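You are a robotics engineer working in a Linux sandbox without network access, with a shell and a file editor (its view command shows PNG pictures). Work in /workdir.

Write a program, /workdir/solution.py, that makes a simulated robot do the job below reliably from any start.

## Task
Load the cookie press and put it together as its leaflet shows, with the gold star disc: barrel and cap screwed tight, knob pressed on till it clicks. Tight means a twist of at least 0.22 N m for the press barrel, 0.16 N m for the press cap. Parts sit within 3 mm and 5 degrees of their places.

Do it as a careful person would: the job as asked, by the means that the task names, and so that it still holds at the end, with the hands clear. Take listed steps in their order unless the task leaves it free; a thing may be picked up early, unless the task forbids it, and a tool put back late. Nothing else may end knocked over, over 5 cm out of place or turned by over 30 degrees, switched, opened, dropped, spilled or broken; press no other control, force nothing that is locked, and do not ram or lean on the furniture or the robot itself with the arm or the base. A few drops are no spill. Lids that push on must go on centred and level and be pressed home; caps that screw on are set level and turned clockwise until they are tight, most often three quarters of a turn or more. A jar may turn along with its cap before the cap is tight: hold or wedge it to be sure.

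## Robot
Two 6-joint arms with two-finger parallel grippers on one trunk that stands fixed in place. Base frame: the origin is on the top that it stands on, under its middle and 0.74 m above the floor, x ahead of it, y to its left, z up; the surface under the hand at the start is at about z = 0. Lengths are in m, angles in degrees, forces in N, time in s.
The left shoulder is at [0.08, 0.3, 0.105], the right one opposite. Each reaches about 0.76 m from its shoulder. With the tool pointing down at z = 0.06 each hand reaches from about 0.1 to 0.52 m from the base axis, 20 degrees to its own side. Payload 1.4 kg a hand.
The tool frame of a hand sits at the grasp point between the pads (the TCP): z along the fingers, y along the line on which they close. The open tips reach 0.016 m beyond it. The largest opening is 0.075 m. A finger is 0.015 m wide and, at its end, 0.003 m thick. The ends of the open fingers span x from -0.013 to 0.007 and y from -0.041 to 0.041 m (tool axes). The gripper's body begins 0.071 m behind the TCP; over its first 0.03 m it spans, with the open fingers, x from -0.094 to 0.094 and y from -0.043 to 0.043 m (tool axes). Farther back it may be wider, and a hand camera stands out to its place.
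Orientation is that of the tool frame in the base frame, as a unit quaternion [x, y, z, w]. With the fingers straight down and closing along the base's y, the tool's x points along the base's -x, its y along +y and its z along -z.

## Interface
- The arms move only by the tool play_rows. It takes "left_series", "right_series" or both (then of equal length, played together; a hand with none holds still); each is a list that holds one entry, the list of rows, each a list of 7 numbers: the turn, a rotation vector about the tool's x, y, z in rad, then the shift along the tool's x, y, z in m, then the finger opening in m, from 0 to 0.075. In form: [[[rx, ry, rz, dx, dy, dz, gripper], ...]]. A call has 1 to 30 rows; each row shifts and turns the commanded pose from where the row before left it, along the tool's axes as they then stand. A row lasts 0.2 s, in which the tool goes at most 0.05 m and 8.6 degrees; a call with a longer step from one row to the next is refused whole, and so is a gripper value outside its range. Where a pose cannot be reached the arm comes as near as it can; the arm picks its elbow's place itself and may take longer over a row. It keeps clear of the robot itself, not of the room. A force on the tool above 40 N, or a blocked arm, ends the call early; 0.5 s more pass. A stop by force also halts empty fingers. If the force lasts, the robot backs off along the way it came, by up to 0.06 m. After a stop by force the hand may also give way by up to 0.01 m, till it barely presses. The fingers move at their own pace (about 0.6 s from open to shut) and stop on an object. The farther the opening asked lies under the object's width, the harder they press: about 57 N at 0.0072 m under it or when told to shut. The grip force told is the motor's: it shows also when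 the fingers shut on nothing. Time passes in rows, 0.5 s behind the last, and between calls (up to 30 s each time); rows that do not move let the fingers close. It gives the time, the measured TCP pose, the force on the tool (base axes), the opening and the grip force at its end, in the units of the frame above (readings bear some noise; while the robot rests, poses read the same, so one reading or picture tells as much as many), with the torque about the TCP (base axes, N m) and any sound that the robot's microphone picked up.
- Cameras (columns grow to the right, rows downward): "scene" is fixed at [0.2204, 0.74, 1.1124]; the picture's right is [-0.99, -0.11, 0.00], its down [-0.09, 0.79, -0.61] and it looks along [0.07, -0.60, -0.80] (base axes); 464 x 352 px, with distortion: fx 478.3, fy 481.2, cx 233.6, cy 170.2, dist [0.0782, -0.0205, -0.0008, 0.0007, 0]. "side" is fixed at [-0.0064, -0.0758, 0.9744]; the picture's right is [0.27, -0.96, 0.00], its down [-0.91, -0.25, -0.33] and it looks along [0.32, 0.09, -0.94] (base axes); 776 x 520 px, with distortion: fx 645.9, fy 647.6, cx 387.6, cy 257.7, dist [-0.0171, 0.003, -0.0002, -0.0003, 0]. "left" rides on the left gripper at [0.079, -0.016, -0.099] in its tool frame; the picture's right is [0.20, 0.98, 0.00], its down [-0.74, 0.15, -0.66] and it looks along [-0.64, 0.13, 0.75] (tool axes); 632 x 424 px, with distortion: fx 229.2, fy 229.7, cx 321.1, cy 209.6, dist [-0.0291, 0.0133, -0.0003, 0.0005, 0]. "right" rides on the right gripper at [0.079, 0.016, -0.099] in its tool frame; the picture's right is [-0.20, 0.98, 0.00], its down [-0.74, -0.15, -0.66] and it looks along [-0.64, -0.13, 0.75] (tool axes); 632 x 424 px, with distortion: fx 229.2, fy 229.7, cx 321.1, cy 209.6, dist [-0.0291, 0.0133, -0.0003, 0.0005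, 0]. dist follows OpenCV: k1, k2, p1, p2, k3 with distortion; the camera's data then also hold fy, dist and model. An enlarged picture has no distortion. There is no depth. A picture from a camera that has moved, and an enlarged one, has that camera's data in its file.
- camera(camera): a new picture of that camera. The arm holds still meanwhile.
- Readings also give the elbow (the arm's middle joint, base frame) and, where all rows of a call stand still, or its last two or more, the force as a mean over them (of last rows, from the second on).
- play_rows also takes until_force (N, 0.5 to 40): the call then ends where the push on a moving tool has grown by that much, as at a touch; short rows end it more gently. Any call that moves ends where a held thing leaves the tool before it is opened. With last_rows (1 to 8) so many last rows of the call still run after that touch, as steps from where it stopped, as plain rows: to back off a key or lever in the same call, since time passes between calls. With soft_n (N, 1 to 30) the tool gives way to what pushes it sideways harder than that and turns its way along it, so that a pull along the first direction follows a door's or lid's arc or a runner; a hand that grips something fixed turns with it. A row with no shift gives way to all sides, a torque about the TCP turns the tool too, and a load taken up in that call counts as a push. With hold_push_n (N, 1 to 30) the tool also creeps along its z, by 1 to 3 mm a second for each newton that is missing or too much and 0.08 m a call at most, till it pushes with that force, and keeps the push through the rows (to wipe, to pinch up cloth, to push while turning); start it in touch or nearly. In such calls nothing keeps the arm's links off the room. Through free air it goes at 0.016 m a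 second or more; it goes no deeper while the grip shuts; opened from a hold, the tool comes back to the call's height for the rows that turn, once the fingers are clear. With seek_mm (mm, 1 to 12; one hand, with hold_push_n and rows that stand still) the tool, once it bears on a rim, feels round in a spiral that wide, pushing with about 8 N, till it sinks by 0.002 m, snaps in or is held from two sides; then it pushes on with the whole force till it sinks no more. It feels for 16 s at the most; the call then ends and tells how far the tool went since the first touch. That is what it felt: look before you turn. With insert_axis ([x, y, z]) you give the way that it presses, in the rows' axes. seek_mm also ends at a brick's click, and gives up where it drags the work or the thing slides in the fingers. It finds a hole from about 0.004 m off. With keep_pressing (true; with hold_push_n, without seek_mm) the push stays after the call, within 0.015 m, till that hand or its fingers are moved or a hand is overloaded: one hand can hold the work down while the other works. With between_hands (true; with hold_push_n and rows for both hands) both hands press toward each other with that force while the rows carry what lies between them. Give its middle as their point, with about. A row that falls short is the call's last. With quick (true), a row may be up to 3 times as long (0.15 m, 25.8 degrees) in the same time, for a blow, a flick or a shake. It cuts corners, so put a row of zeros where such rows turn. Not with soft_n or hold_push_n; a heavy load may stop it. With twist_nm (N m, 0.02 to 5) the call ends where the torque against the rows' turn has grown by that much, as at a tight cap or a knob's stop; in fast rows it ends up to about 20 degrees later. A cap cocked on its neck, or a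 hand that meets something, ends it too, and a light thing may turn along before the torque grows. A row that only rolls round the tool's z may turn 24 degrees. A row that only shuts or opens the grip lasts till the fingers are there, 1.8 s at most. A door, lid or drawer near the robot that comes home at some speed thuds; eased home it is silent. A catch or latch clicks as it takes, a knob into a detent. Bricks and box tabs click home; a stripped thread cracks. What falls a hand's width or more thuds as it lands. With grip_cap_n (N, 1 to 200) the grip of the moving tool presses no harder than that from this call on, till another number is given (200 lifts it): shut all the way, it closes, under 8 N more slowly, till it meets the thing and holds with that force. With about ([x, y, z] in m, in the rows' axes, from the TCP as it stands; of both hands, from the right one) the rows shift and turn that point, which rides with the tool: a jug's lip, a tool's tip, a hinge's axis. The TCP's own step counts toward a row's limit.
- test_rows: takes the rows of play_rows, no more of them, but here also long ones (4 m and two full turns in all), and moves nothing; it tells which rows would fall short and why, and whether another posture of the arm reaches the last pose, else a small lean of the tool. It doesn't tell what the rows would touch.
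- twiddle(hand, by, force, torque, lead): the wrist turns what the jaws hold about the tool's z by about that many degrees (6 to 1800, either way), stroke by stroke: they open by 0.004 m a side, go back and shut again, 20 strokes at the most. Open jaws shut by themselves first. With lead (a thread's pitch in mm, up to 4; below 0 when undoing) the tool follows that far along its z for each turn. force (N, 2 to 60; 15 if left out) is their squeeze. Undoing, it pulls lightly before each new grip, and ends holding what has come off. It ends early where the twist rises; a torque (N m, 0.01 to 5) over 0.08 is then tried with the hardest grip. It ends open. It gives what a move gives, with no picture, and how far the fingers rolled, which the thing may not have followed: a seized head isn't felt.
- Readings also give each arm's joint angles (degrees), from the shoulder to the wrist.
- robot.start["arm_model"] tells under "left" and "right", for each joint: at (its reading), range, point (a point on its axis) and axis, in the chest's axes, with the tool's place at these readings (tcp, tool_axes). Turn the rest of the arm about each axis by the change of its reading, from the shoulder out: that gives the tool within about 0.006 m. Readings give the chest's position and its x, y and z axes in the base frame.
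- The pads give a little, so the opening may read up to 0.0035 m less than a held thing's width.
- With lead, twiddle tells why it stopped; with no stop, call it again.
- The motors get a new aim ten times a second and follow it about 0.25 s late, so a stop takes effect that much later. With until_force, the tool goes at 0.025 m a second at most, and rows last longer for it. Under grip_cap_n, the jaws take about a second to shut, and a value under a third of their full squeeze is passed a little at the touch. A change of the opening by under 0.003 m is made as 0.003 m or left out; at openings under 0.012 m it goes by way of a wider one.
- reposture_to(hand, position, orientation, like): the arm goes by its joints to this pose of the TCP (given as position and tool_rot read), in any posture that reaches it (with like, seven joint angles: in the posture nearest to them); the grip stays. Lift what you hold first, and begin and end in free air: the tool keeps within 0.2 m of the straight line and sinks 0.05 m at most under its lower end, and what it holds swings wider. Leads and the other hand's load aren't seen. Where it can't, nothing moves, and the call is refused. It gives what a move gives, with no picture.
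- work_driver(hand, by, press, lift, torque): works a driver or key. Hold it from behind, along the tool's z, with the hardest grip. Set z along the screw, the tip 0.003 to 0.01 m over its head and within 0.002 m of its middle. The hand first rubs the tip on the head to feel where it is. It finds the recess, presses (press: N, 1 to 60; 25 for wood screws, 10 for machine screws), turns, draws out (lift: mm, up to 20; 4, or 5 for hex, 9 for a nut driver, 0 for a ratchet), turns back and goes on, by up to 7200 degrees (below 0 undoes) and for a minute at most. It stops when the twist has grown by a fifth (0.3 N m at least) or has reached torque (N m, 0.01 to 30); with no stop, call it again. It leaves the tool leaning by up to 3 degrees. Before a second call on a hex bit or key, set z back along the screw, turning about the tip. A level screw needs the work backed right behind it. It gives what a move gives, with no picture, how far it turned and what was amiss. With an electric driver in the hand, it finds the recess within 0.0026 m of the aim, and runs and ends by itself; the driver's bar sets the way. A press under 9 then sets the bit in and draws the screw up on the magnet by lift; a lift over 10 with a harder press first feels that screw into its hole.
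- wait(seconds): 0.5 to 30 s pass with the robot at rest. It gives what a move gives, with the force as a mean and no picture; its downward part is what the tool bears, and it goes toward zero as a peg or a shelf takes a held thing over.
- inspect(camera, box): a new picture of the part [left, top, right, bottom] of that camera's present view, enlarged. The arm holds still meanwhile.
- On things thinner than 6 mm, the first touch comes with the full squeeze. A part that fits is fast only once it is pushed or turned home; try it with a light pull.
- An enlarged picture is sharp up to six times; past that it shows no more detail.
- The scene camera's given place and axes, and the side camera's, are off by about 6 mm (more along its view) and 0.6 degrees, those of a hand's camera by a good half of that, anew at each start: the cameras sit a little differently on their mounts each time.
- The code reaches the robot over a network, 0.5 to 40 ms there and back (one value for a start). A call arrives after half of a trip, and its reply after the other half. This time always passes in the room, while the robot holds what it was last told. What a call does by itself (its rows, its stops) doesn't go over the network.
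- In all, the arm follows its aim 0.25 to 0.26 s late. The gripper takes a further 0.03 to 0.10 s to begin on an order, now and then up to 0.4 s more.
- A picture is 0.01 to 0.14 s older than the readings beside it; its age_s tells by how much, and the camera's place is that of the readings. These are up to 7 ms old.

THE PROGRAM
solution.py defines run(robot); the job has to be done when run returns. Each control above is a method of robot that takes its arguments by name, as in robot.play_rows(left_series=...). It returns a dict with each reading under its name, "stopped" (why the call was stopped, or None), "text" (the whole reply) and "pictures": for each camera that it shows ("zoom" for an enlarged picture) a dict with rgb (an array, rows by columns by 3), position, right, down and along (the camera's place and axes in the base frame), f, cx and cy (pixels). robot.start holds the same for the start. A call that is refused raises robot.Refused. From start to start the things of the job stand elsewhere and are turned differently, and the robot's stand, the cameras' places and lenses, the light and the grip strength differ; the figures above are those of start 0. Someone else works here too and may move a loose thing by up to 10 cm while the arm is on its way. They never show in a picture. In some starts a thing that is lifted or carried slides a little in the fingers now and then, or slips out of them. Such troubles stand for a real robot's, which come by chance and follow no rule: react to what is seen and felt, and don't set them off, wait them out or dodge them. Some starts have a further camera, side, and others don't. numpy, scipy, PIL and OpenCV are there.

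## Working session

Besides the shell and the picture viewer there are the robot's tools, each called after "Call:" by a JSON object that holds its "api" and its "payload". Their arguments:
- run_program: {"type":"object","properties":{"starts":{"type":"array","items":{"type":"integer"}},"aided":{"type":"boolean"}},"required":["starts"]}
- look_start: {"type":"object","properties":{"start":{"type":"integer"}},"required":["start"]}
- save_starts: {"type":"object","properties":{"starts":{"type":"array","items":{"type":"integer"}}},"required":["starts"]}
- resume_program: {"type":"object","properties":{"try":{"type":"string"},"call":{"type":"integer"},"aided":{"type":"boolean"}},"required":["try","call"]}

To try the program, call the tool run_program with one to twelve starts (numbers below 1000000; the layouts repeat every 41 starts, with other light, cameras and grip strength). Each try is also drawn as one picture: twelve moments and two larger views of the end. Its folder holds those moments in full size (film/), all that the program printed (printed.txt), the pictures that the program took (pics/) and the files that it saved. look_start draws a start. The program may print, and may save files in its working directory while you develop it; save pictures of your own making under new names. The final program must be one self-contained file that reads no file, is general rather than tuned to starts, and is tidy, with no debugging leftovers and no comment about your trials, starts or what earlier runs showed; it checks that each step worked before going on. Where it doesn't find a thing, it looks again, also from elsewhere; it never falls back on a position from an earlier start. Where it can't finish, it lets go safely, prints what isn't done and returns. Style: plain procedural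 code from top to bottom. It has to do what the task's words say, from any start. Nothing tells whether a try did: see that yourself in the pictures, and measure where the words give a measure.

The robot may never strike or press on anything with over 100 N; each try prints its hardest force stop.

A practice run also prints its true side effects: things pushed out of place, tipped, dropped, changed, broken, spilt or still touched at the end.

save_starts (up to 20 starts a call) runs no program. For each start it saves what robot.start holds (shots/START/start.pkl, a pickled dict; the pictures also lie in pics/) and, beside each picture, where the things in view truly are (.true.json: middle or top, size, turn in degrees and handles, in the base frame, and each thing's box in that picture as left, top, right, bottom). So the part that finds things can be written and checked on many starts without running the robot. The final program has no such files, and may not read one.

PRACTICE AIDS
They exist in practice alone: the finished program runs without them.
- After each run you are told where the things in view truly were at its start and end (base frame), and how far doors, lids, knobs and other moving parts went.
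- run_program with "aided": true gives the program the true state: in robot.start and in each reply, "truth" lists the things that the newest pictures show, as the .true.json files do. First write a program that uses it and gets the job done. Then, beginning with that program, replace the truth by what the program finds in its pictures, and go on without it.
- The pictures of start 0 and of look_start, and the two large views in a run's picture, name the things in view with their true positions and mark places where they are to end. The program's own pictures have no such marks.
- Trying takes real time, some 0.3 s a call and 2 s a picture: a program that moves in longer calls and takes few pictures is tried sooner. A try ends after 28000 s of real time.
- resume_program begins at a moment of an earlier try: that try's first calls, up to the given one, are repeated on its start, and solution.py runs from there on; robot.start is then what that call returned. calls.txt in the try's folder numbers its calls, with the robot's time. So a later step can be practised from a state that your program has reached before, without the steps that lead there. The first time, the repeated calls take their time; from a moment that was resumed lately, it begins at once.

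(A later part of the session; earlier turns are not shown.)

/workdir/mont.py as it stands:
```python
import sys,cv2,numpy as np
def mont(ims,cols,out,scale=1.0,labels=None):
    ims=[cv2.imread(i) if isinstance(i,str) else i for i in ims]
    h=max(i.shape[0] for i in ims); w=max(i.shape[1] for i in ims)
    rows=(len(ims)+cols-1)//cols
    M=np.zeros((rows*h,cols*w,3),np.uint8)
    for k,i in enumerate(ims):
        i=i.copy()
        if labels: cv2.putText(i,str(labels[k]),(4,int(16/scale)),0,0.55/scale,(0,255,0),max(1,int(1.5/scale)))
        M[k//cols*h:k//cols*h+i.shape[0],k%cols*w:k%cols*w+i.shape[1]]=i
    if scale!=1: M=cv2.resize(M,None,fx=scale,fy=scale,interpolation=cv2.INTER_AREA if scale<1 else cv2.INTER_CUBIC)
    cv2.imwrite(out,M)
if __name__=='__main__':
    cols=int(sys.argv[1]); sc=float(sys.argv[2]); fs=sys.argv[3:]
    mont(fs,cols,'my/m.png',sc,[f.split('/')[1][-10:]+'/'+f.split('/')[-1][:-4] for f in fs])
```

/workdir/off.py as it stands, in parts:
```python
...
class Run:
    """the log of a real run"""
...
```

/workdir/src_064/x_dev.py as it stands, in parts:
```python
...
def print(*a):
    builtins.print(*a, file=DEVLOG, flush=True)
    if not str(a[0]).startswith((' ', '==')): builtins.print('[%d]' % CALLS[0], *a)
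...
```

Call:
{"api": "run_program", "payload": {"starts": [82,83,84,85,86,87,88,89,90,91,92,94]}}

```text
start 82: the program ran to its end; ended at 1073 s after 931 calls; force stops 1, the hardest at 40 N; side effects: none; picture: runs/068_start82/film.png
truly, at the start (base frame, m): cookie press foot middle [0.348, -0.004, 0.017], turned -41.0 degrees; gold star disc middle [0.355, 0.18, 0.02], turned -90.0 degrees; brown dough round middle [0.489, 0.265, 0.019], turned -69.0 degrees; cream dough round middle [0.387, 0.241, 0.022], turned -175.0 degrees; pink dough round middle [0.454, -0.054, 0.012], turned -29.0 degrees; press plunger middle [0.492, -0.292, 0.042], turned 124.0 degrees; orange stop collar middle [0.313, -0.225, 0.017], turned -96.0 degrees; press barrel middle [0.426, -0.222, 0.036], turned 176.0 degrees; press cap middle [0.341, -0.157, 0.018], turned 19.0 degrees; plunger knob middle [0.241, -0.082, 0.015], turned 135.0 degrees; dough board middle [0.355, 0.22, 0.009], turned -90.0 degrees; black cross disc middle [0.437, 0.18, 0.02], turned -90.0 degrees; press parts board middle [0.349, -0.182, 0.005], turned -90.0 degrees; cookie press leaflet middle [0.608, -0.014, 0.133], turned -92.0 degrees
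truly, at the end (base frame, m): cookie press foot middle [0.327, 0.013, 0.017], turned 130.0 degrees; gold star disc middle [0.328, 0.014, 0.022], turned 20.0 degrees; brown dough round middle [0.326, 0.013, 0.036], turned -118.0 degrees; cream dough round middle [0.327, 0.013, 0.06], turned 147.0 degrees; pink dough round middle [0.328, 0.013, 0.084], turned -14.0 degrees; press plunger middle [0.327, 0.013, 0.137], turned 164.0 degrees; orange stop collar middle [0.327, 0.013, 0.142], turned -75.0 degrees; press barrel middle [0.327, 0.013, 0.076], turned 66.0 degrees; press cap middle [0.327, 0.013, 0.127], turned -147.0 degrees; plunger knob middle [0.327, 0.013, 0.183], turned 117.0 degrees; dough board middle [0.355, 0.22, 0.009], turned -90.0 degrees; silver sun disc middle [0.273, 0.18, 0.02], turned -90.0 degrees; press parts board middle [0.349, -0.182, 0.005], turned -90.0 degrees; black cross disc middle [0.437, 0.18, 0.02], turned -90.0 degrees; yellow t-shirt middle [0.147, -0.794, 0.026], its own corners (two of the hem, then the upper outer ends) [[0.033, -0.815, 0.002], [0.114, -0.815, 0.001], [0.165, -0.737, 0.004], [0.151, -0.799, 0.027]], the middle of its top edge [0.058, -0.759, 0.004], 23% lying open
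[218] trouble: the gold disc is nowhere to be seen
[234] trouble: the barrel is not in the fingers
[234] trouble: the barrel is not in the fingers
[931] the cookie press is loaded and put together

start 83: the program ran to its end; ended at 942 s after 890 calls; force stops 0; side effects: none; picture: runs/068_start83/film.png
truly, at the start (base frame, m): cookie press foot middle [0.31, -0.078, 0.017], turned -36.0 degrees; gold star disc middle [0.355, 0.08, 0.02], turned -90.0 degrees; brown dough round middle [0.413, 0.008, 0.012], turned 14.0 degrees; cream dough round middle [0.31, 0.16, 0.022], turned 58.0 degrees; pink dough round middle [0.318, 0.231, 0.012], turned 109.0 degrees; press plunger middle [0.502, -0.268, 0.045], turned -91.0 degrees; orange stop collar middle [0.395, -0.274, 0.017], turned -10.0 degrees; press barrel middle [0.221, -0.49, 0.026], turned 37.0 degrees; press cap middle [0.331, -0.245, 0.018], turned -169.0 degrees; plunger knob middle [0.439, -0.374, 0.015], turned -15.0 degrees; press parts board middle [0.354, -0.282, 0.005], turned -87.0 degrees; dough board middle [0.355, 0.12, 0.009], turned -90.0 degrees; black cross disc middle [0.437, 0.08, 0.02], turned -90.0 degrees; silver sun disc middle [0.273, 0.08, 0.02], turned -90.0 degrees; cookie press leaflet middle [0.621, -0.09, 0.133], turned -90.0 degrees
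truly, at the end (base frame, m): cookie press foot middle [0.29, -0.067, 0.017], turned -128.0 degrees; gold star disc middle [0.291, -0.066, 0.022], turned 152.0 degrees; brown dough round middle [0.29, -0.066, 0.036], turned 0.0 degrees; cream dough round middle [0.291, -0.067, 0.06], turned 9.0 degrees; pink dough round middle [0.291, -0.067, 0.084], turned 92.0 degrees; press plunger middle [0.29, -0.067, 0.137], turned -55.0 degrees; orange stop collar middle [0.291, -0.067, 0.142], turned 35.0 degrees; press barrel middle [0.29, -0.067, 0.076], turned 80.0 degrees; press cap middle [0.29, -0.067, 0.127], turned 38.0 degrees; plunger knob middle [0.29, -0.067, 0.183], turned 74.0 degrees; press parts board middle [0.354, -0.282, 0.005], turned -87.0 degrees; dough board middle [0.355, 0.12, 0.009], turned -90.0 degrees; silver sun disc middle [0.273, 0.08, 0.02], turned -90.0 degrees; black cross disc middle [0.437, 0.08, 0.02], turned -90.0 degrees
[890] the cookie press is loaded and put together

start 84: the program ran to its end; ended at 1038 s after 949 calls; force stops 0; side effects: none; picture: runs/068_start84/film.png
truly, at the start (base frame, m): cookie press foot middle [0.338, 0.023, 0.017], turned 29.0 degrees; gold star disc middle [0.355, 0.18, 0.02], turned -90.0 degrees; brown dough round middle [0.278, 0.331, 0.012], turned 26.0 degrees; cream dough round middle [0.335, 0.269, 0.022], turned 82.0 degrees; pink dough round middle [0.466, 0.102, 0.012], turned -94.0 degrees; press plunger middle [0.325, -0.327, 0.042], turned -161.0 degrees; orange stop collar middle [0.35, -0.23, 0.017], turned -90.0 degrees; press barrel middle [0.451, -0.303, 0.026], turned 6.0 degrees; press cap middle [0.384, -0.142, 0.018], turned -113.0 degrees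; plunger knob middle [0.18, -0.115, 0.015], turned -31.0 degrees; dough board middle [0.355, 0.22, 0.009], turned -90.0 degrees; black cross disc middle [0.437, 0.18, 0.02], turned -90.0 degrees; press parts board middle [0.355, -0.18, 0.005], turned -90.0 degrees; silver sun disc middle [0.273, 0.18, 0.02], turned -90.0 degrees; cookie press leaflet middle [0.61, 0.012, 0.133], turned -88.0 degrees
truly, at the end (base frame, m): cookie press foot middle [0.31, 0.041, 0.017], turned -48.0 degrees; gold star disc middle [0.31, 0.04, 0.022], turned 177.0 degrees; brown dough round middle [0.311, 0.041, 0.036], turned -117.0 degrees; cream dough round middle [0.311, 0.041, 0.06], turned 11.0 degrees; pink dough round middle [0.311, 0.041, 0.084], turned -142.0 degrees; press plunger middle [0.31, 0.041, 0.137], turned -140.0 degrees; orange stop collar middle [0.311, 0.041, 0.142], turned -57.0 degrees; press barrel middle [0.31, 0.041, 0.076], turned 151.0 degrees; press cap middle [0.31, 0.041, 0.127], turned 44.0 degrees; plunger knob middle [0.31, 0.041, 0.183], turned -53.0 degrees; dough board middle [0.355, 0.22, 0.009], turned -90.0 degrees; silver sun disc middle [0.273, 0.18, 0.02], turned -90.0 degrees; press parts board middle [0.355, -0.18, 0.005], turned -90.0 degrees; black cross disc middle [0.437, 0.18, 0.02], turned -90.0 degrees; yellow t-shirt middle [0.147, -0.794, 0.026], its own corners (two of the hem, then the upper outer ends) [[0.033, -0.815, 0.002], [0.114, -0.815, 0.001], [0.165, -0.737, 0.004], [0.151, -0.799, 0.027]], the middle of its top edge [0.058, -0.759, 0.004], 23% lying open
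[949] the cookie press is loaded and put together

start 85: the program ran to its end; ended at 1050 s after 989 calls; force stops 0; side effects: none; picture: runs/068_start85/film.png
truly, at the start (base frame, m): cookie press foot middle [0.387, 0.031, 0.017], turned -38.0 degrees; gold star disc middle [0.367, 0.173, 0.02], turned -86.0 degrees; brown dough round middle [0.459, 0.278, 0.022], turned 124.0 degrees; cream dough round middle [0.361, 0.252, 0.022], turned -86.0 degrees; pink dough round middle [0.196, 0.135, 0.012], turned -58.0 degrees; press plunger middle [0.273, 0.007, 0.042], turned -43.0 degrees; orange stop collar middle [0.316, -0.23, 0.017], turned 116.0 degrees; press barrel middle [0.459, -0.19, 0.034], turned 120.0 degrees; press cap middle [0.35, -0.145, 0.018], turned -90.0 degrees; plunger knob middle [0.169, -0.15, 0.015], turned 79.0 degrees; dough board middle [0.364, 0.212, 0.009], turned -86.0 degrees; black cross disc middle [0.448, 0.179, 0.02], turned -86.0 degrees; press parts board middle [0.355, -0.18, 0.005], turned -90.0 degrees; silver sun disc middle [0.285, 0.167, 0.02], turned -86.0 degrees; cookie press leaflet middle [0.627, 0.02, 0.133], turned -90.0 degrees
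truly, at the end (base frame, m): cookie press foot middle [0.383, 0.05, 0.017], turned -81.0 degrees; gold star disc middle [0.382, 0.051, 0.022], turned -142.0 degrees; brown dough round middle [0.383, 0.05, 0.036], turned 88.0 degrees; cream dough round middle [0.384, 0.05, 0.06], turned -138.0 degrees; pink dough round middle [0.384, 0.049, 0.084], turned -108.0 degrees; press plunger middle [0.383, 0.05, 0.137], turned -33.0 degrees; orange stop collar middle [0.384, 0.049, 0.142], turned 141.0 degrees; press barrel middle [0.383, 0.05, 0.076], turned 82.0 degrees; press cap middle [0.383, 0.05, 0.127], turned 95.0 degrees; plunger knob middle [0.383, 0.05, 0.183], turned -56.0 degrees; dough board middle [0.364, 0.212, 0.009], turned -86.0 degrees; silver sun disc middle [0.285, 0.167, 0.02], turned -86.0 degrees; press parts board middle [0.355, -0.18, 0.005], turned -90.0 degrees; black cross disc middle [0.448, 0.179, 0.02], turned -86.0 degrees; yellow t-shirt middle [0.147, -0.794, 0.026], its own corners (two of the hem, then the upper outer ends) [[0.033, -0.815, 0.002], [0.114, -0.815, 0.001], [0.165, -0.737, 0.004], [0.151, -0.799, 0.027]], the middle of its top edge [0.058, -0.759, 0.004], 23% lying open
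[989] the cookie press is loaded and put together

start 86: the program ran to its end; ended at 952 s after 914 calls; force stops 0; side effects: none; picture: runs/068_start86/film.png
truly, at the start (base frame, m): cookie press foot middle [0.372, 0.039, 0.017], turned 34.0 degrees; gold star disc middle [0.356, 0.177, 0.02], turned -87.0 degrees; brown dough round middle [0.236, 0.349, 0.012], turned -15.0 degrees; cream dough round middle [0.337, 0.238, 0.022], turned -76.0 degrees; pink dough round middle [0.268, 0.052, 0.012], turned -84.0 degrees; press plunger middle [0.273, -0.107, 0.052], turned -170.0 degrees; orange stop collar middle [0.373, -0.22, 0.017], turned 136.0 degrees; press barrel middle [0.282, -0.243, 0.035], turned -172.0 degrees; press cap middle [0.367, -0.149, 0.018], turned -89.0 degrees; plunger knob middle [0.447, -0.293, 0.015], turned 165.0 degrees; dough board middle [0.354, 0.217, 0.009], turned -87.0 degrees; black cross disc middle [0.438, 0.181, 0.02], turned -87.0 degrees; press parts board middle [0.373, -0.184, 0.005], turned -89.0 degrees; silver sun disc middle [0.274, 0.172, 0.02], turned -87.0 degrees; cookie press leaflet middle [0.618, -0.008, 0.133], turned -92.0 degrees
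truly, at the end (base frame, m): cookie press foot middle [0.369, 0.054, 0.017], turned -22.0 degrees; gold star disc middle [0.369, 0.053, 0.022], turned -147.0 degrees; brown dough round middle [0.368, 0.054, 0.036], turned -124.0 degrees; cream dough round middle [0.368, 0.055, 0.06], turned -115.0 degrees; pink dough round middle [0.368, 0.055, 0.084], turned -119.0 degrees; press plunger middle [0.368, 0.054, 0.137], turned -160.0 degrees; orange stop collar middle [0.368, 0.055, 0.142], turned 136.0 degrees; press barrel middle [0.369, 0.054, 0.076], turned -74.0 degrees; press cap middle [0.369, 0.054, 0.127], turned 93.0 degrees; plunger knob middle [0.368, 0.054, 0.183], turned 180.0 degrees; dough board middle [0.354, 0.217, 0.009], turned -87.0 degrees; silver sun disc middle [0.274, 0.172, 0.02], turned -87.0 degrees; press parts board middle [0.373, -0.184, 0.005], turned -89.0 degrees; black cross disc middle [0.438, 0.181, 0.02], turned -87.0 degrees; yellow t-shirt middle [0.147, -0.794, 0.026], its own corners (two of the hem, then the upper outer ends) [[0.033, -0.815, 0.002], [0.114, -0.815, 0.001], [0.165, -0.737, 0.004], [0.151, -0.799, 0.027]], the middle of its top edge [0.058, -0.759, 0.004], 23% lying open
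[914] the cookie press is loaded and put together

start 87: the program ran to its end; ended at 1086 s after 994 calls; force stops 0; side effects: none; picture: runs/068_start87/film.png
truly, at the start (base frame, m): cookie press foot middle [0.315, -0.041, 0.017], turned 93.0 degrees; gold star disc middle [0.303, 0.124, 0.02], turned -88.0 degrees; brown dough round middle [0.4, 0.021, 0.012], turned -105.0 degrees; cream dough round middle [0.301, 0.204, 0.022], turned -88.0 degrees; pink dough round middle [0.438, 0.274, 0.012], turned 131.0 degrees; press plunger middle [0.404, -0.117, 0.045], turned -58.0 degrees; orange stop collar middle [0.3, -0.28, 0.017], turned -90.0 degrees; press barrel middle [0.418, -0.356, 0.03], turned -95.0 degrees; press cap middle [0.3, -0.195, 0.018], turned -90.0 degrees; plunger knob middle [0.144, -0.201, 0.019], turned -95.0 degrees; press parts board middle [0.305, -0.23, 0.005], turned -90.0 degrees; black cross disc middle [0.385, 0.126, 0.02], turned -88.0 degrees; dough board middle [0.302, 0.164, 0.009], turned -88.0 degrees; silver sun disc middle [0.221, 0.121, 0.02], turned -88.0 degrees; cookie press leaflet middle [0.562, -0.053, 0.133], turned -87.0 degrees
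truly, at the end (base frame, m): cookie press foot middle [0.315, -0.016, 0.017], turned 1.0 degrees; brown dough round middle [0.314, -0.017, 0.036], turned -160.0 degrees; cream dough round middle [0.315, -0.017, 0.06], turned -146.0 degrees; pink dough round middle [0.316, -0.016, 0.084], turned 30.0 degrees; press plunger middle [0.315, -0.016, 0.137], turned -115.0 degrees; orange stop collar middle [0.314, -0.016, 0.142], turned -89.0 degrees; press barrel middle [0.315, -0.016, 0.076], turned -74.0 degrees; press cap middle [0.315, -0.016, 0.127], turned 49.0 degrees; plunger knob middle [0.315, -0.016, 0.183], turned 174.0 degrees; press parts board middle [0.305, -0.23, 0.005], turned -90.0 degrees; dough board middle [0.302, 0.164, 0.009], turned -88.0 degrees; silver sun disc middle [0.221, 0.121, 0.02], turned -88.0 degrees; black cross disc middle [0.385, 0.126, 0.02], turned -88.0 degrees
[994] the cookie press is loaded and put together

start 88: the program ran to its end; ended at 945 s after 902 calls; force stops 0; side effects: none; picture: runs/068_start88/film.png
truly, at the start (base frame, m): cookie press foot middle [0.393, -0.017, 0.017], turned 168.0 degrees; gold star disc middle [0.355, 0.13, 0.02], turned -90.0 degrees; brown dough round middle [0.271, -0.045, 0.012], turned 122.0 degrees; cream dough round middle [0.326, 0.203, 0.022], turned 121.0 degrees; pink dough round middle [0.275, 0.306, 0.012], turned 154.0 degrees; press plunger middle [0.492, 0.047, 0.042], turned 102.0 degrees; orange stop collar middle [0.35, -0.28, 0.017], turned -90.0 degrees; press barrel middle [0.159, -0.056, 0.026], turned -50.0 degrees; press cap middle [0.35, -0.195, 0.018], turned -90.0 degrees; plunger knob middle [0.299, -0.3, 0.025], turned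 -79.0 degrees; press parts board middle [0.355, -0.23, 0.005], turned -90.0 degrees; dough board middle [0.355, 0.17, 0.009], turned -90.0 degrees; black cross disc middle [0.437, 0.13, 0.02], turned -90.0 degrees; silver sun disc middle [0.273, 0.13, 0.02], turned -90.0 degrees; cookie press leaflet middle [0.628, -0.02, 0.133], turned -90.0 degrees
truly, at the end (base frame, m): cookie press foot middle [0.398, -0.017, 0.017], turned 111.0 degrees; gold star disc middle [0.398, -0.017, 0.022], turned -163.0 degrees; brown dough round middle [0.398, -0.016, 0.036], turned 126.0 degrees; cream dough round middle [0.399, -0.017, 0.06], turned 85.0 degrees; pink dough round middle [0.398, -0.017, 0.084], turned 45.0 degrees; press plunger middle [0.398, -0.017, 0.137], turned 78.0 degrees; orange stop collar middle [0.398, -0.017, 0.142], turned -68.0 degrees; press barrel middle [0.398, -0.017, 0.076], turned -57.0 degrees; press cap middle [0.398, -0.017, 0.127], turned 94.0 degrees; plunger knob middle [0.398, -0.017, 0.183], turned 52.0 degrees; press parts board middle [0.355, -0.23, 0.005], turned -90.0 degrees; dough board middle [0.355, 0.17, 0.009], turned -90.0 degrees; silver sun disc middle [0.273, 0.13, 0.02], turned -90.0 degrees; black cross disc middle [0.437, 0.13, 0.02], turned -90.0 degrees
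[902] the cookie press is loaded and put together

start 89: the program ran to its end; ended at 938 s after 882 calls; force stops 0; side effects: none; picture: runs/068_start89/film.png
truly, at the start (base frame, m): cookie press foot middle [0.246, -0.068, 0.017], turned -50.0 degrees; gold star disc middle [0.261, 0.075, 0.02], turned -92.0 degrees; brown dough round middle [0.149, 0.192, 0.022], turned -92.0 degrees; cream dough round middle [0.247, 0.149, 0.022], turned -136.0 degrees; pink dough round middle [0.345, 0.152, 0.022], turned -92.0 degrees; press plunger middle [0.135, -0.17, 0.045], turned -92.0 degrees; orange stop collar middle [0.25, -0.33, 0.017], turned -90.0 degrees; press barrel middle [0.42, -0.36, 0.026], turned -128.0 degrees; press cap middle [0.25, -0.245, 0.018], turned -90.0 degrees; plunger knob middle [0.141, -0.256, 0.025], turned 2.0 degrees; press parts board middle [0.255, -0.28, 0.005], turned -90.0 degrees; black cross disc middle [0.343, 0.072, 0.02], turned -92.0 degrees; dough board middle [0.262, 0.114, 0.009], turned -92.0 degrees; cookie press leaflet middle [0.521, -0.064, 0.133], turned -89.0 degrees; silver sun disc middle [0.179, 0.077, 0.02], turned -92.0 degrees
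truly, at the end (base frame, m): cookie press foot middle [0.247, -0.069, 0.017], turned -113.0 degrees; gold star disc middle [0.248, -0.069, 0.022], turned -155.0 degrees; brown dough round middle [0.247, -0.069, 0.036], turned -165.0 degrees; cream dough round middle [0.248, -0.069, 0.06], turned -158.0 degrees; pink dough round middle [0.247, -0.068, 0.084], turned -121.0 degrees; press plunger middle [0.248, -0.069, 0.137], turned -70.0 degrees; orange stop collar middle [0.248, -0.069, 0.142], turned 15.0 degrees; press barrel middle [0.247, -0.069, 0.076], turned -21.0 degrees; press cap middle [0.247, -0.069, 0.127], turned 87.0 degrees; plunger knob middle [0.248, -0.069, 0.183], turned -177.0 degrees; press parts board middle [0.255, -0.28, 0.005], turned -90.0 degrees; dough board middle [0.262, 0.114, 0.009], turned -92.0 degrees; silver sun disc middle [0.179, 0.077, 0.02], turned -92.0 degrees; black cross disc middle [0.343, 0.072, 0.02], turned -92.0 degrees
[882] the cookie press is loaded and put together

start 90: the program ran to its end; ended at 963 s after 897 calls; force stops 0; side effects: none; picture: runs/068_start90/film.png
truly, at the start (base frame, m): cookie press foot middle [0.259, -0.031, 0.017], turned -161.0 degrees; gold star disc middle [0.305, 0.13, 0.02], turned -90.0 degrees; brown dough round middle [0.381, 0.198, 0.022], turned -170.0 degrees; cream dough round middle [0.305, 0.21, 0.022], turned -90.0 degrees; pink dough round middle [0.389, 0.296, 0.012], turned 52.0 degrees; press plunger middle [0.411, -0.096, 0.042], turned -179.0 degrees; orange stop collar middle [0.3, -0.28, 0.017], turned -90.0 degrees; press barrel middle [0.379, -0.244, 0.036], turned 65.0 degrees; press cap middle [0.255, -0.198, 0.018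], turned 104.0 degrees; plunger knob middle [0.424, -0.336, 0.015], turned 179.0 degrees; press parts board middle [0.305, -0.23, 0.005], turned -90.0 degrees; dough board middle [0.305, 0.17, 0.009], turned -90.0 degrees; black cross disc middle [0.387, 0.13, 0.02], turned -90.0 degrees; silver sun disc middle [0.223, 0.13, 0.02], turned -90.0 degrees; cookie press leaflet middle [0.558, -0.059, 0.133], turned -93.0 degrees
truly, at the end (base frame, m): cookie press foot middle [0.243, -0.021, 0.017], turned 121.0 degrees; gold star disc middle [0.243, -0.021, 0.022], turned 167.0 degrees; brown dough round middle [0.243, -0.021, 0.036], turned 148.0 degrees; cream dough round middle [0.243, -0.022, 0.06], turned -129.0 degrees; pink dough round middle [0.243, -0.021, 0.084], turned -9.0 degrees; press plunger middle [0.243, -0.021, 0.137], turned -155.0 degrees; orange stop collar middle [0.243, -0.021, 0.142], turned -6.0 degrees; press barrel middle [0.243, -0.021, 0.076], turned 29.0 degrees; press cap middle [0.243, -0.021, 0.127], turned -78.0 degrees; plunger knob middle [0.243, -0.021, 0.183], turned -77.0 degrees; press parts board middle [0.305, -0.23, 0.005], turned -90.0 degrees; dough board middle [0.305, 0.17, 0.009], turned -90.0 degrees; silver sun disc middle [0.223, 0.13, 0.02], turned -90.0 degrees; black cross disc middle [0.387, 0.13, 0.02], turned -90.0 degrees
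[174] trouble: the right hand did not get there: it met something
[897] the cookie press is loaded and put together

start 91: the program ran to its end; ended at 927 s after 872 calls; force stops 0; side effects: none; picture: runs/068_start91/film.png
truly, at the start (base frame, m): cookie press foot middle [0.283, -0.007, 0.017], turned 75.0 degrees; gold star disc middle [0.324, 0.13, 0.02], turned -90.0 degrees; brown dough round middle [0.177, 0.152, 0.012], turned -161.0 degrees; cream dough round middle [0.324, 0.21, 0.022], turned -90.0 degrees; pink dough round middle [0.342, 0.298, 0.012], turned 109.0 degrees; press plunger middle [0.226, -0.106, 0.042], turned -79.0 degrees; orange stop collar middle [0.3, -0.28, 0.017], turned -90.0 degrees; press barrel middle [0.169, -0.229, 0.032], turned 124.0 degrees; press cap middle [0.332, -0.204, 0.018], turned 36.0 degrees; plunger knob middle [0.349, -0.339, 0.015], turned 139.0 degrees; press parts board middle [0.305, -0.23, 0.005], turned -90.0 degrees; dough board middle [0.324, 0.17, 0.009], turned -90.0 degrees; black cross disc middle [0.406, 0.13, 0.02], turned -90.0 degrees; silver sun disc middle [0.242, 0.131, 0.02], turned -90.0 degrees; cookie press leaflet middle [0.577, -0.027, 0.133], turned -88.0 degrees
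truly, at the end (base frame, m): cookie press foot middle [0.278, -0.005, 0.017], turned 57.0 degrees; gold star disc middle [0.279, -0.006, 0.022], turned -122.0 degrees; brown dough round middle [0.278, -0.004, 0.036], turned 180.0 degrees; cream dough round middle [0.278, -0.004, 0.06], turned -139.0 degrees; pink dough round middle [0.278, -0.004, 0.084], turned 43.0 degrees; press plunger middle [0.277, -0.005, 0.137], turned -75.0 degrees; orange stop collar middle [0.278, -0.005, 0.142], turned -28.0 degrees; press barrel middle [0.278, -0.005, 0.076], turned 138.0 degrees; press cap middle [0.278, -0.005, 0.127], turned -127.0 degrees; plunger knob middle [0.278, -0.005, 0.183], turned -78.0 degrees; press parts board middle [0.305, -0.23, 0.005], turned -90.0 degrees; dough board middle [0.324, 0.17, 0.009], turned -90.0 degrees; silver sun disc middle [0.242, 0.131, 0.02], turned -90.0 degrees; black cross disc middle [0.406, 0.13, 0.02], turned -90.0 degrees
[872] the cookie press is loaded and put together

start 92: the program ran to its end; ended at 964 s after 884 calls; force stops 0; side effects: none; picture: runs/068_start92/film.png
truly, at the start (base frame, m): cookie press foot middle [0.327, -0.054, 0.017], turned 180.0 degrees; gold star disc middle [0.357, 0.079, 0.02], turned -93.0 degrees; brown dough round middle [0.482, 0.192, 0.022], turned -109.0 degrees; cream dough round middle [0.378, 0.155, 0.022], turned -66.0 degrees; pink dough round middle [0.313, 0.221, 0.017], turned 119.0 degrees; press plunger middle [0.476, -0.395, 0.042], turned 12.0 degrees; orange stop collar middle [0.358, -0.314, 0.017], turned -23.0 degrees; press barrel middle [0.169, -0.303, 0.026], turned -156.0 degrees; press cap middle [0.35, -0.245, 0.018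], turned -90.0 degrees; plunger knob middle [0.27, -0.165, 0.015], turned 0.0 degrees; press parts board middle [0.355, -0.28, 0.005], turned -90.0 degrees; dough board middle [0.359, 0.119, 0.009], turned -93.0 degrees; black cross disc middle [0.439, 0.075, 0.02], turned -93.0 degrees; silver sun disc middle [0.275, 0.083, 0.02], turned -93.0 degrees; cookie press leaflet middle [0.613, -0.118, 0.133], turned -87.0 degrees
truly, at the end (base frame, m): cookie press foot middle [0.337, -0.044, 0.017], turned 138.0 degrees; gold star disc middle [0.338, -0.043, 0.022], turned -146.0 degrees; brown dough round middle [0.337, -0.043, 0.036], turned -147.0 degrees; cream dough round middle [0.338, -0.043, 0.06], turned -107.0 degrees; pink dough round middle [0.338, -0.043, 0.084], turned -15.0 degrees; press plunger middle [0.338, -0.043, 0.137], turned 62.0 degrees; orange stop collar middle [0.338, -0.043, 0.142], turned 30.0 degrees; press barrel middle [0.337, -0.044, 0.076], turned 132.0 degrees; press cap middle [0.337, -0.044, 0.127], turned 121.0 degrees; plunger knob middle [0.338, -0.043, 0.183], turned -11.0 degrees; press parts board middle [0.355, -0.28, 0.005], turned -90.0 degrees; dough board middle [0.359, 0.119, 0.009], turned -93.0 degrees; silver sun disc middle [0.275, 0.083, 0.02], turned -93.0 degrees; black cross disc middle [0.439, 0.075, 0.02], turned -93.0 degrees
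[884] the cookie press is loaded and put together

start 94: the program ran to its end; ended at 1206 s after 1088 calls; force stops 0; side effects: none; picture: runs/068_start94/film.png
truly, at the start (base frame, m): cookie press foot middle [0.349, -0.11, 0.017], turned -141.0 degrees; gold star disc middle [0.355, 0.08, 0.02], turned -90.0 degrees; brown dough round middle [0.517, 0.172, 0.012], turned -115.0 degrees; cream dough round middle [0.344, 0.147, 0.022], turned 149.0 degrees; pink dough round middle [0.434, -0.004, 0.012], turned -177.0 degrees; press plunger middle [0.176, -0.207, 0.042], turned -116.0 degrees; orange stop collar middle [0.403, -0.33, 0.017], turned 46.0 degrees; press barrel middle [0.495, -0.289, 0.032], turned 50.0 degrees; press cap middle [0.35, -0.245, 0.018], turned -90.0 degrees; plunger knob middle [0.432, -0.228, 0.025], turned 71.0 degrees; press parts board middle [0.355, -0.28, 0.005], turned -90.0 degrees; dough board middle [0.355, 0.12, 0.009], turned -90.0 degrees; black cross disc middle [0.437, 0.08, 0.02], turned -90.0 degrees; silver sun disc middle [0.273, 0.08, 0.02], turned -90.0 degrees; cookie press leaflet middle [0.627, -0.08, 0.133], turned -90.0 degrees
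truly, at the end (base frame, m): cookie press foot middle [0.344, -0.102, 0.017], turned 49.0 degrees; gold star disc middle [0.344, -0.102, 0.022], turned 73.0 degrees; brown dough round middle [0.344, -0.102, 0.036], turned -143.0 degrees; cream dough round middle [0.344, -0.103, 0.06], turned 123.0 degrees; pink dough round middle [0.345, -0.102, 0.084], turned 165.0 degrees; press plunger middle [0.344, -0.103, 0.137], turned -96.0 degrees; orange stop collar middle [0.344, -0.102, 0.142], turned 98.0 degrees; press barrel middle [0.344, -0.102, 0.076], turned -29.0 degrees; press cap middle [0.344, -0.102, 0.127], turned 142.0 degrees; plunger knob middle [0.344, -0.103, 0.183], turned 131.0 degrees; press parts board middle [0.355, -0.28, 0.005], turned -90.0 degrees; dough board middle [0.355, 0.12, 0.009], turned -90.0 degrees; silver sun disc middle [0.273, 0.08, 0.02], turned -90.0 degrees; black cross disc middle [0.437, 0.08, 0.02], turned -90.0 degrees
[216] trouble: the barrel is nowhere to be seen
[1088] the cookie press is loaded and put together
```

```bash
cd /workdir; for s in 82 90 94; do echo "=== $s"; sed -n '/== call .* surveyed/,/== call .* barrel/p' runs/068_start$s/dev.txt | grep -v "stroke\|regrip\|  aim\|  press" | cut -c1-230 | head -36; done
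```

```text
=== 82
== call 128 surveyed cpu 47
  plan gold disc ('left', [-24.0, -4.0, 131.0, 25.0, -4.0, -14.0], 10, 8) 3.2 0
  see gold disc 0.83 [ 2.55  1.19 -1.76] 18.8
  plan gold disc ('left', [-21.0, 7.0, 117.0, 40.0, -4.0, -32.0], 17, 9) 2.9 0
  see gold disc 0.83 [ 1.25  0.87 -0.48] 0.6
  see gold disc 0.83 [ 1.16  0.47 -1.26] 0.7
  held gold disc 0.9 [ 2.69  0.44 14.45] [-0.29  0.   -0.96] was [ 2.17 -0.2  15.62] gap 45.1
  lower 1.4 [ 0.97 -0.21 -0.89] [ 0.03 -0.14 -1.08 -0.07 -0.06 -0.01] 1.0
  height gold disc [349.63  -4.96   1.76] rest 0.83 0.43 [0. 0.] part 0.29 0.17 [-1.5  5. ]
  askew gold disc 0.69 [352.67  -6.92  27.98] [-0.21  0.16  0.97] 0.9490284
trouble: the gold disc is nowhere to be seen
== call 218 gold disc cpu 56
  plan barrel ('right', [19.0, -5.0, 136.0, 10.0, 15.0, 14.0], -52, 92) -1.4 0
  see barrel 0.64 [0.18 0.57 1.76] 0.6
  see barrel 0.65 [ 0.39 -0.89  0.63] 0.2
  [233] stopped in row 5 (right hand): the held thing left the tool; the commanded pose is now the measured one | stopped in row 5 (right hand): the held thing left the tool; the commanded pose is now the measured one
trouble: the barrel is not in the fingers
trouble: the barrel is not in the fingers
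  found barrel [ 450.83 -254.28   35.44] [-0.99  0.11 -0.04] 0.62
  plan barrel ('right', [15.0, -19.0, 152.0, 0.0, 12.0, 15.0], -45, 92) -0.9 0
  see barrel 0.68 [ 0.54 -2.04  1.04] 0.8
  see barrel 0.66 [-0.02  0.38  0.72] 0.1
  held barrel 0.68 [-66.4   -0.22  73.58] [ 0.71 -0.   -0.71] was [-65.51  -0.06  72.41] gap 46.8
  held barrel 0.71 [-59.43  -0.17  80.29] [ 0.63 -0.   -0.78] was [-66.4   -0.22  73.58] gap 46.5
  lower 12.0 [ 0.83  0.   -2.29] [ 1.33 -1.98 -3.47 -0.15 -0.09 -0.05] -1.7
  stood barrel 0.7 [ 379.9  -397.38   -1.05] [-0. -0.  1.]
  plan barrel ('right', [-22.0, -2.0, 115.0, 42.0, -19.0, -37.0], 31, 92) 2.8 0
  see barrel 0.65 [ 0.79 -1.1  -0.63] 0.7
  see barrel 0.64 [-0.03  1.32 -0.09] 0.1
  lower 11.0 [-0.56  0.06 -7.3 ] [ 0.78  0.44 -1.02  0.1  -0.    0.02] 0.0
  height barrel [326.92  12.59   1.09] rest 0.76 0.36 [0. 0.] part 0.60 0.26 [0. 0.]
== call 451 barrel cpu 73
=== 90
== call 124 surveyed cpu 45
  plan gold disc ('left', [-34.0, 3.0, 121.0, 39.0, 2.0, 1.0], 17, 9) 2.9 0
  see gold disc 0.83 [ 2.18  0.37 -3.32] 1.6
  see gold disc 0.81 [-0.03  0.39 -0.22] 0.0
  held gold disc 0.88 [ 1.12  0.56 13.13] [-0.3  -0.   -0.96] was [ 1.16 -0.61 14.07] gap 45.0
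  lower 1.4 [-0.27 -0.04 -1.32] [ 0.31 -0.3  -1.32 -0.03 -0.02 -0.03] 1.0
  height gold disc [259.52 -30.19   1.34] rest 0.85 0.49 [0. 0.] part 0.80 0.51 [ 0.5 -0.5]
  hole 0.37
== call 163 gold disc cpu 50
  plan barrel ('right', [30.0, 32.0, 94.0, 65.0, 29.0, -27.0], 68, 68) 1.8 0
  see barrel 0.6 [-0.05  0.28  0.94] 0.9
trouble: the right hand did not get there: it met something
  plan barrel None inf 0
  plan barrel ('right', [19.0, 11.0, 113.0, 40.0, -2.0, -45.0], 105, 92) 7.9 0
  see barrel 0.61 [ 2.91  0.14 -3.02] 2.1
  see barrel 0.63 [-0.1   0.4   0.59] 0.2
  held barrel 0.66 [ 88.01  -0.16 -16.63] [-0.97 -0.    0.26] was [ 88.81  -1.31 -16.59] gap 46.8
  lower 12.0 [-0.34 -0.46 -6.56] [ 0.79 -0.04 -3.73 -0.08 -0.03 -0.06] 0.0
  stood barrel 0.6 [ 269.13 -403.59   25.99] [ 0.94 -0.33 -0.02]
  plan barrel None inf 0
  plan barrel ('right', [-21.0, 26.0, 94.0, 61.0, 6.0, 0.0], 90, 92) 9.3 0
  see barrel 0.63 [-0.16  1.26 -0.58] 0.6
  see barrel 0.62 [-0.19 -0.17 -0.28] 0.1
  held barrel 0.65 [91.87 -0.58  7.85] [-1.    0.   -0.01] was [92.26  0.67  6.56] gap 47.2
  lower 12.0 [ 1.69 -0.29 -6.01] [-0.36 -0.53 -3.6  -0.08 -0.04  0.01] 0.0
  stood barrel 0.63 [ 299.1  -450.37   26.62] [ 0.79  0.61 -0.02]
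  plan barrel ('right', [-3.0, 29.0, 99.0, 64.0, 24.0, -34.0], 68, 68) 2.5 0
  see barrel 0.59 [-0.16  0.95 -1.22] 0.5
  see barrel 0.58 [-1.08 -1.47  0.25] 0.8
  held barrel 0.61 [63.13  0.3  30.83] [-0.94 -0.01 -0.35] was [62.55 -0.15 32.84] gap 47.2
  lower 12.0 [ 3.08 -1.41 -4.07] [ 1.92  0.93 -1.64 -0.05 -0.15 -0.25] -1.7
  stood barrel 0.59 [ 343.74 -403.5     1.66] [0.03 0.   1.  ]
  plan barrel ('right', [-21.0, -3.0, 114.0, 48.0, -3.0, -5.0], 24, 92) 3.0 0
  see barrel 0.63 [ 5.29  1.83 -2.26] 1.4
  see barrel 0.62 [-0.07  0.53  0.53] 0.1
  lower 11.0 [-0.24 -0.26 -7.29] [ 0.56  0.76 -1.79  0.11 -0.    0.02] 0.0
=== 94
== call 131 surveyed cpu 54
  plan gold disc ('right', [51.0, 35.0, 80.0, 41.0, -3.0, -8.0], 24, 8) 2.9 0
  see gold disc 0.77 [ 0.67 -1.59  1.51] 3.0
  see gold disc 0.77 [-0.01  0.07  0.35] 0.1
  held gold disc 0.92 [ 1.34 -0.29 15.45] [-0.4   0.   -0.92] was [ 2.24  0.26 14.72] gap 44.8
  lower 1.5 [-1.17 -0.93 -2.55] [ 0.46  0.41 -1.3  -0.03  0.   -0.  ] 1.0
  height gold disc [ 348.86 -112.21    1.75] rest 0.77 0.41 [0. 0.] part 0.75 0.41 [-1.  -0.5]
  hole 0.35
== call 174 gold disc cpu 58
trouble: the barrel is nowhere to be seen
  found barrel [ 537.9  -319.46   20.83] [-0.8   0.59  0.13] 0.57
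  plan barrel ('right', [14.0, 20.0, 105.0, 34.0, 31.0, 40.0], -45, 92) -1.0 0
  see barrel 0.56 [ 0.6  -0.53  1.32] 0.3
  see barrel 0.57 [-0.39 -2.35 -0.38] 0.2
  held barrel 0.72 [-67.19   0.3   71.05] [ 0.71 -0.01 -0.7 ] was [-66.87  -0.13  72.19] gap 47.2
  lower 12.0 [ 0.21  0.55 -6.63] [-0.04  1.52 -2.16  0.08  0.12  0.18] 0.0
  stood barrel 0.67 [160.91 -40.66   0.01] [-0.01  0.    1.  ]
  plan barrel ('right', [67.0, -10.0, 120.0, 48.0, -3.0, -9.0], 24, 92) 3.2 0
  see barrel 0.62 [ 0.75  1.92 -0.57] 0.4
  see barrel 0.61 [ 0.23 -0.74  0.56] 0.1
  held barrel 0.65 [35.85  0.9  91.81] [-0.4  -0.01 -0.92] was [36.69 -0.29 92.01] gap 47.0
  lower 11.0 [-0.61  1.1  -7.74] [ 0.59 -0.1  -0.56  0.05 -0.08 -0.03] 0.0
  height barrel [ 341.88 -101.65    1.12] rest 0.71 0.39 [ 0.  -0.5] part 0.63 0.27 [0. 0.]
== call 498 barrel cpu 105
```

```bash
cd /workdir; grep -n "force\|stopped" runs/068_start82/dev.txt | cut -c1-330; sed -n '/== call .* surveyed/,/== call .* gold/p' runs/068_start82/dev.txt | grep "aim\|press" | cut -c1-150;  sed -n '/lower 11.0/,/== call .* barrel/p' runs/068_start82/dev.txt | cut -c1-220 | head -40; cat pics.py; python3 - <<'EOF'
import sys; sys.path.insert(0,'/workdir')
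from off import *
R=Run('068_start82')
for i,l in enumerate(R.pics):
    if 150<l['call']<185: print(i,l['call'],l['hand'],l['by'][-4:])
EOF
```

```text
24:  [233] stopped in row 5 (right hand): the held thing left the tool; the commanded pose is now the measured one | stopped in row 5 (right hand): the held thing left the tool; the commanded pose is now the measured one
66:  [467] stopped in row 1 (left hand): the held thing left the tool; the commanded pose is now the measured one | stopped in row 1 (left hand): the held thing left the tool; the commanded pose is now the measured one
84:  [513] stopped in row 1 (left hand): the held thing left the tool; the commanded pose is now the measured one | stopped in row 1 (left hand): the held thing left the tool; the commanded pose is now the measured one
99:  [558] stopped in row 1 (right hand): the held thing left the tool; the commanded pose is now the measured one | stopped in row 1 (right hand): the held thing left the tool; the commanded pose is now the measured one
192:  [915] stopped in row 11 (left hand): the force on the tool passed its limit at 40 N (the readings are from after the stop); the commanded pose is now the measured one | stops so far: 1, the hardest at 40 N / stopped in row 11 (left hand): the force on the tool passed its limit at 40 N (the readings are from after the stop)
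  press foot 0.78 [348.26  -6.31   1.05] [-0.18  0.28]
  aim 48 [ 0.92 -0.57 -8.62] 0.23
  press foot 0.78 [349.33  -5.53   1.26] [-0.06  0.3 ]
  aim 48 [0.45 1.01 0.31] 0.11
  press foot 0.77 [349.35  -5.53   1.28] [-0.07  0.31]
  aim 40.124522082887076 [ 0.52  0.92 -7.61] 0.08
  press foot 0.78 [349.75  -5.03   1.11] [0.  0.2]
  aim 40.124522082887076 [0.48 0.59 0.58] 0.1
  lower 11.0 [-0.56  0.06 -7.3 ] [ 0.78  0.44 -1.02  0.1  -0.    0.02] 0.0
  press foot 0.38 [347.78  -4.61   1.89] [-0.14 -0.07]
  stroke 18 0 [ 0.02  0.06  0.05 -0.06 -0.09] [ 0.16  0.56 -3.25]
  regrip 0.63 [347.06  -5.29  30.66]
  stroke 18 0 [ 0.05  0.08  0.08  0.04 -0.03 -0.02 -0.01] [ 0.48 -2.04 -2.8 ]
  regrip 0.63 [346.2   -5.26  29.64]
  stroke 18 0 [ 0.07  0.05  0.09  0.08  0.   -0.01 -0.03] [ 0.54 -2.36 -3.34]
  regrip 0.65 [345.36  -5.51  28.02]
  stroke 18 0 [ 0.1   0.07  0.08  0.04 -0.04 -0.04 -0.05] [-1.11 -1.02 -3.26]
  regrip 0.62 [344.23  -4.59  26.47]
  stroke 18 2 [0.13 0.04 0.06 0.02 0.15 0.1  0.24] [-9.89  5.22 -3.42]
  regrip 0.65 [331.81   6.04  25.97]
  stroke 18 0 [0.27 0.25 0.42 0.27 0.28 0.37 0.25 0.35 0.27 0.32 0.23 0.2  0.31] [ 1.78  4.99 -2.33]
  regrip 0.64 [330.82  16.98  25.75]
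  stroke 18 20 [0.37 0.4 ] [-4.36 -5.81 -3.4 ]
  height barrel [326.92  12.59   1.09] rest 0.76 0.36 [0. 0.] part 0.60 0.26 [0. 0.]
== call 451 barrel cpu 73
# usage: pics.py RUN firstcall lastcall -> my/m.png
import sys
from off import *
r=Run(sys.argv[1]); a,b=int(sys.argv[2]),int(sys.argv[3])
ims=[]
for i,l in enumerate(r.pics):
    if a<=l['call']<=b:
        im=cv2.imread(r.F[i]); im=cv2.resize(im,None,fx=380/max(im.shape[:2]),fy=380/max(im.shape[:2]),interpolation=cv2.INTER_AREA)
        cv2.putText(im,'%d %s'%(l['call'],l['hand']),(4,16),0,0.55,(0,0,255),2); ims.append(im)
n=len(ims); c=min(n,4); W=380
out=np.zeros((((n+c-1)//c)*W,c*W,3),np.uint8)
for k,im in enumerate(ims): out[k//c*W:k//c*W+im.shape[0],k%c*W:k%c*W+im.shape[1]]=im
cv2.imwrite('my/'+(sys.argv[4] if len(sys.argv)>4 else 'm')+'.png',out); print(n)
105 153 left ['aim', 'look_at_held', 'close_up', 'take_picture']
106 154 left ['look_at_press', 'picture_of_press', 'close_up', 'take_picture']
107 155 left ['aim', 'look_at_held', 'close_up', 'take_picture']
108 156 left ['look_at_press', 'picture_of_press', 'close_up', 'take_picture']
109 159 left ['aim', 'look_at_held', 'close_up', 'take_picture']
110 160 left ['look_at_press', 'picture_of_press', 'close_up', 'take_picture']
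111 169 left ['height_over_seat', 'picture_of_press', 'close_up', 'take_picture']
112 170 left ['gets_seated', 'is_seated', 'close_up', 'take_picture']
113 171 left ['attempt', 'search', 'overview', 'take_picture']
114 172 left ['detect', 'look_closely', 'close_up', 'take_picture']
115 174 left ['attempt', 'search', 'overview', 'take_picture']
116 175 left ['detect', 'look_closely', 'close_up', 'take_picture']
117 178 right ['attempt', 'search', 'overview', 'take_picture']
118 179 right ['detect', 'look_closely', 'close_up', 'take_picture']
119 183 left ['attempt', 'search', 'overview', 'take_picture']
```

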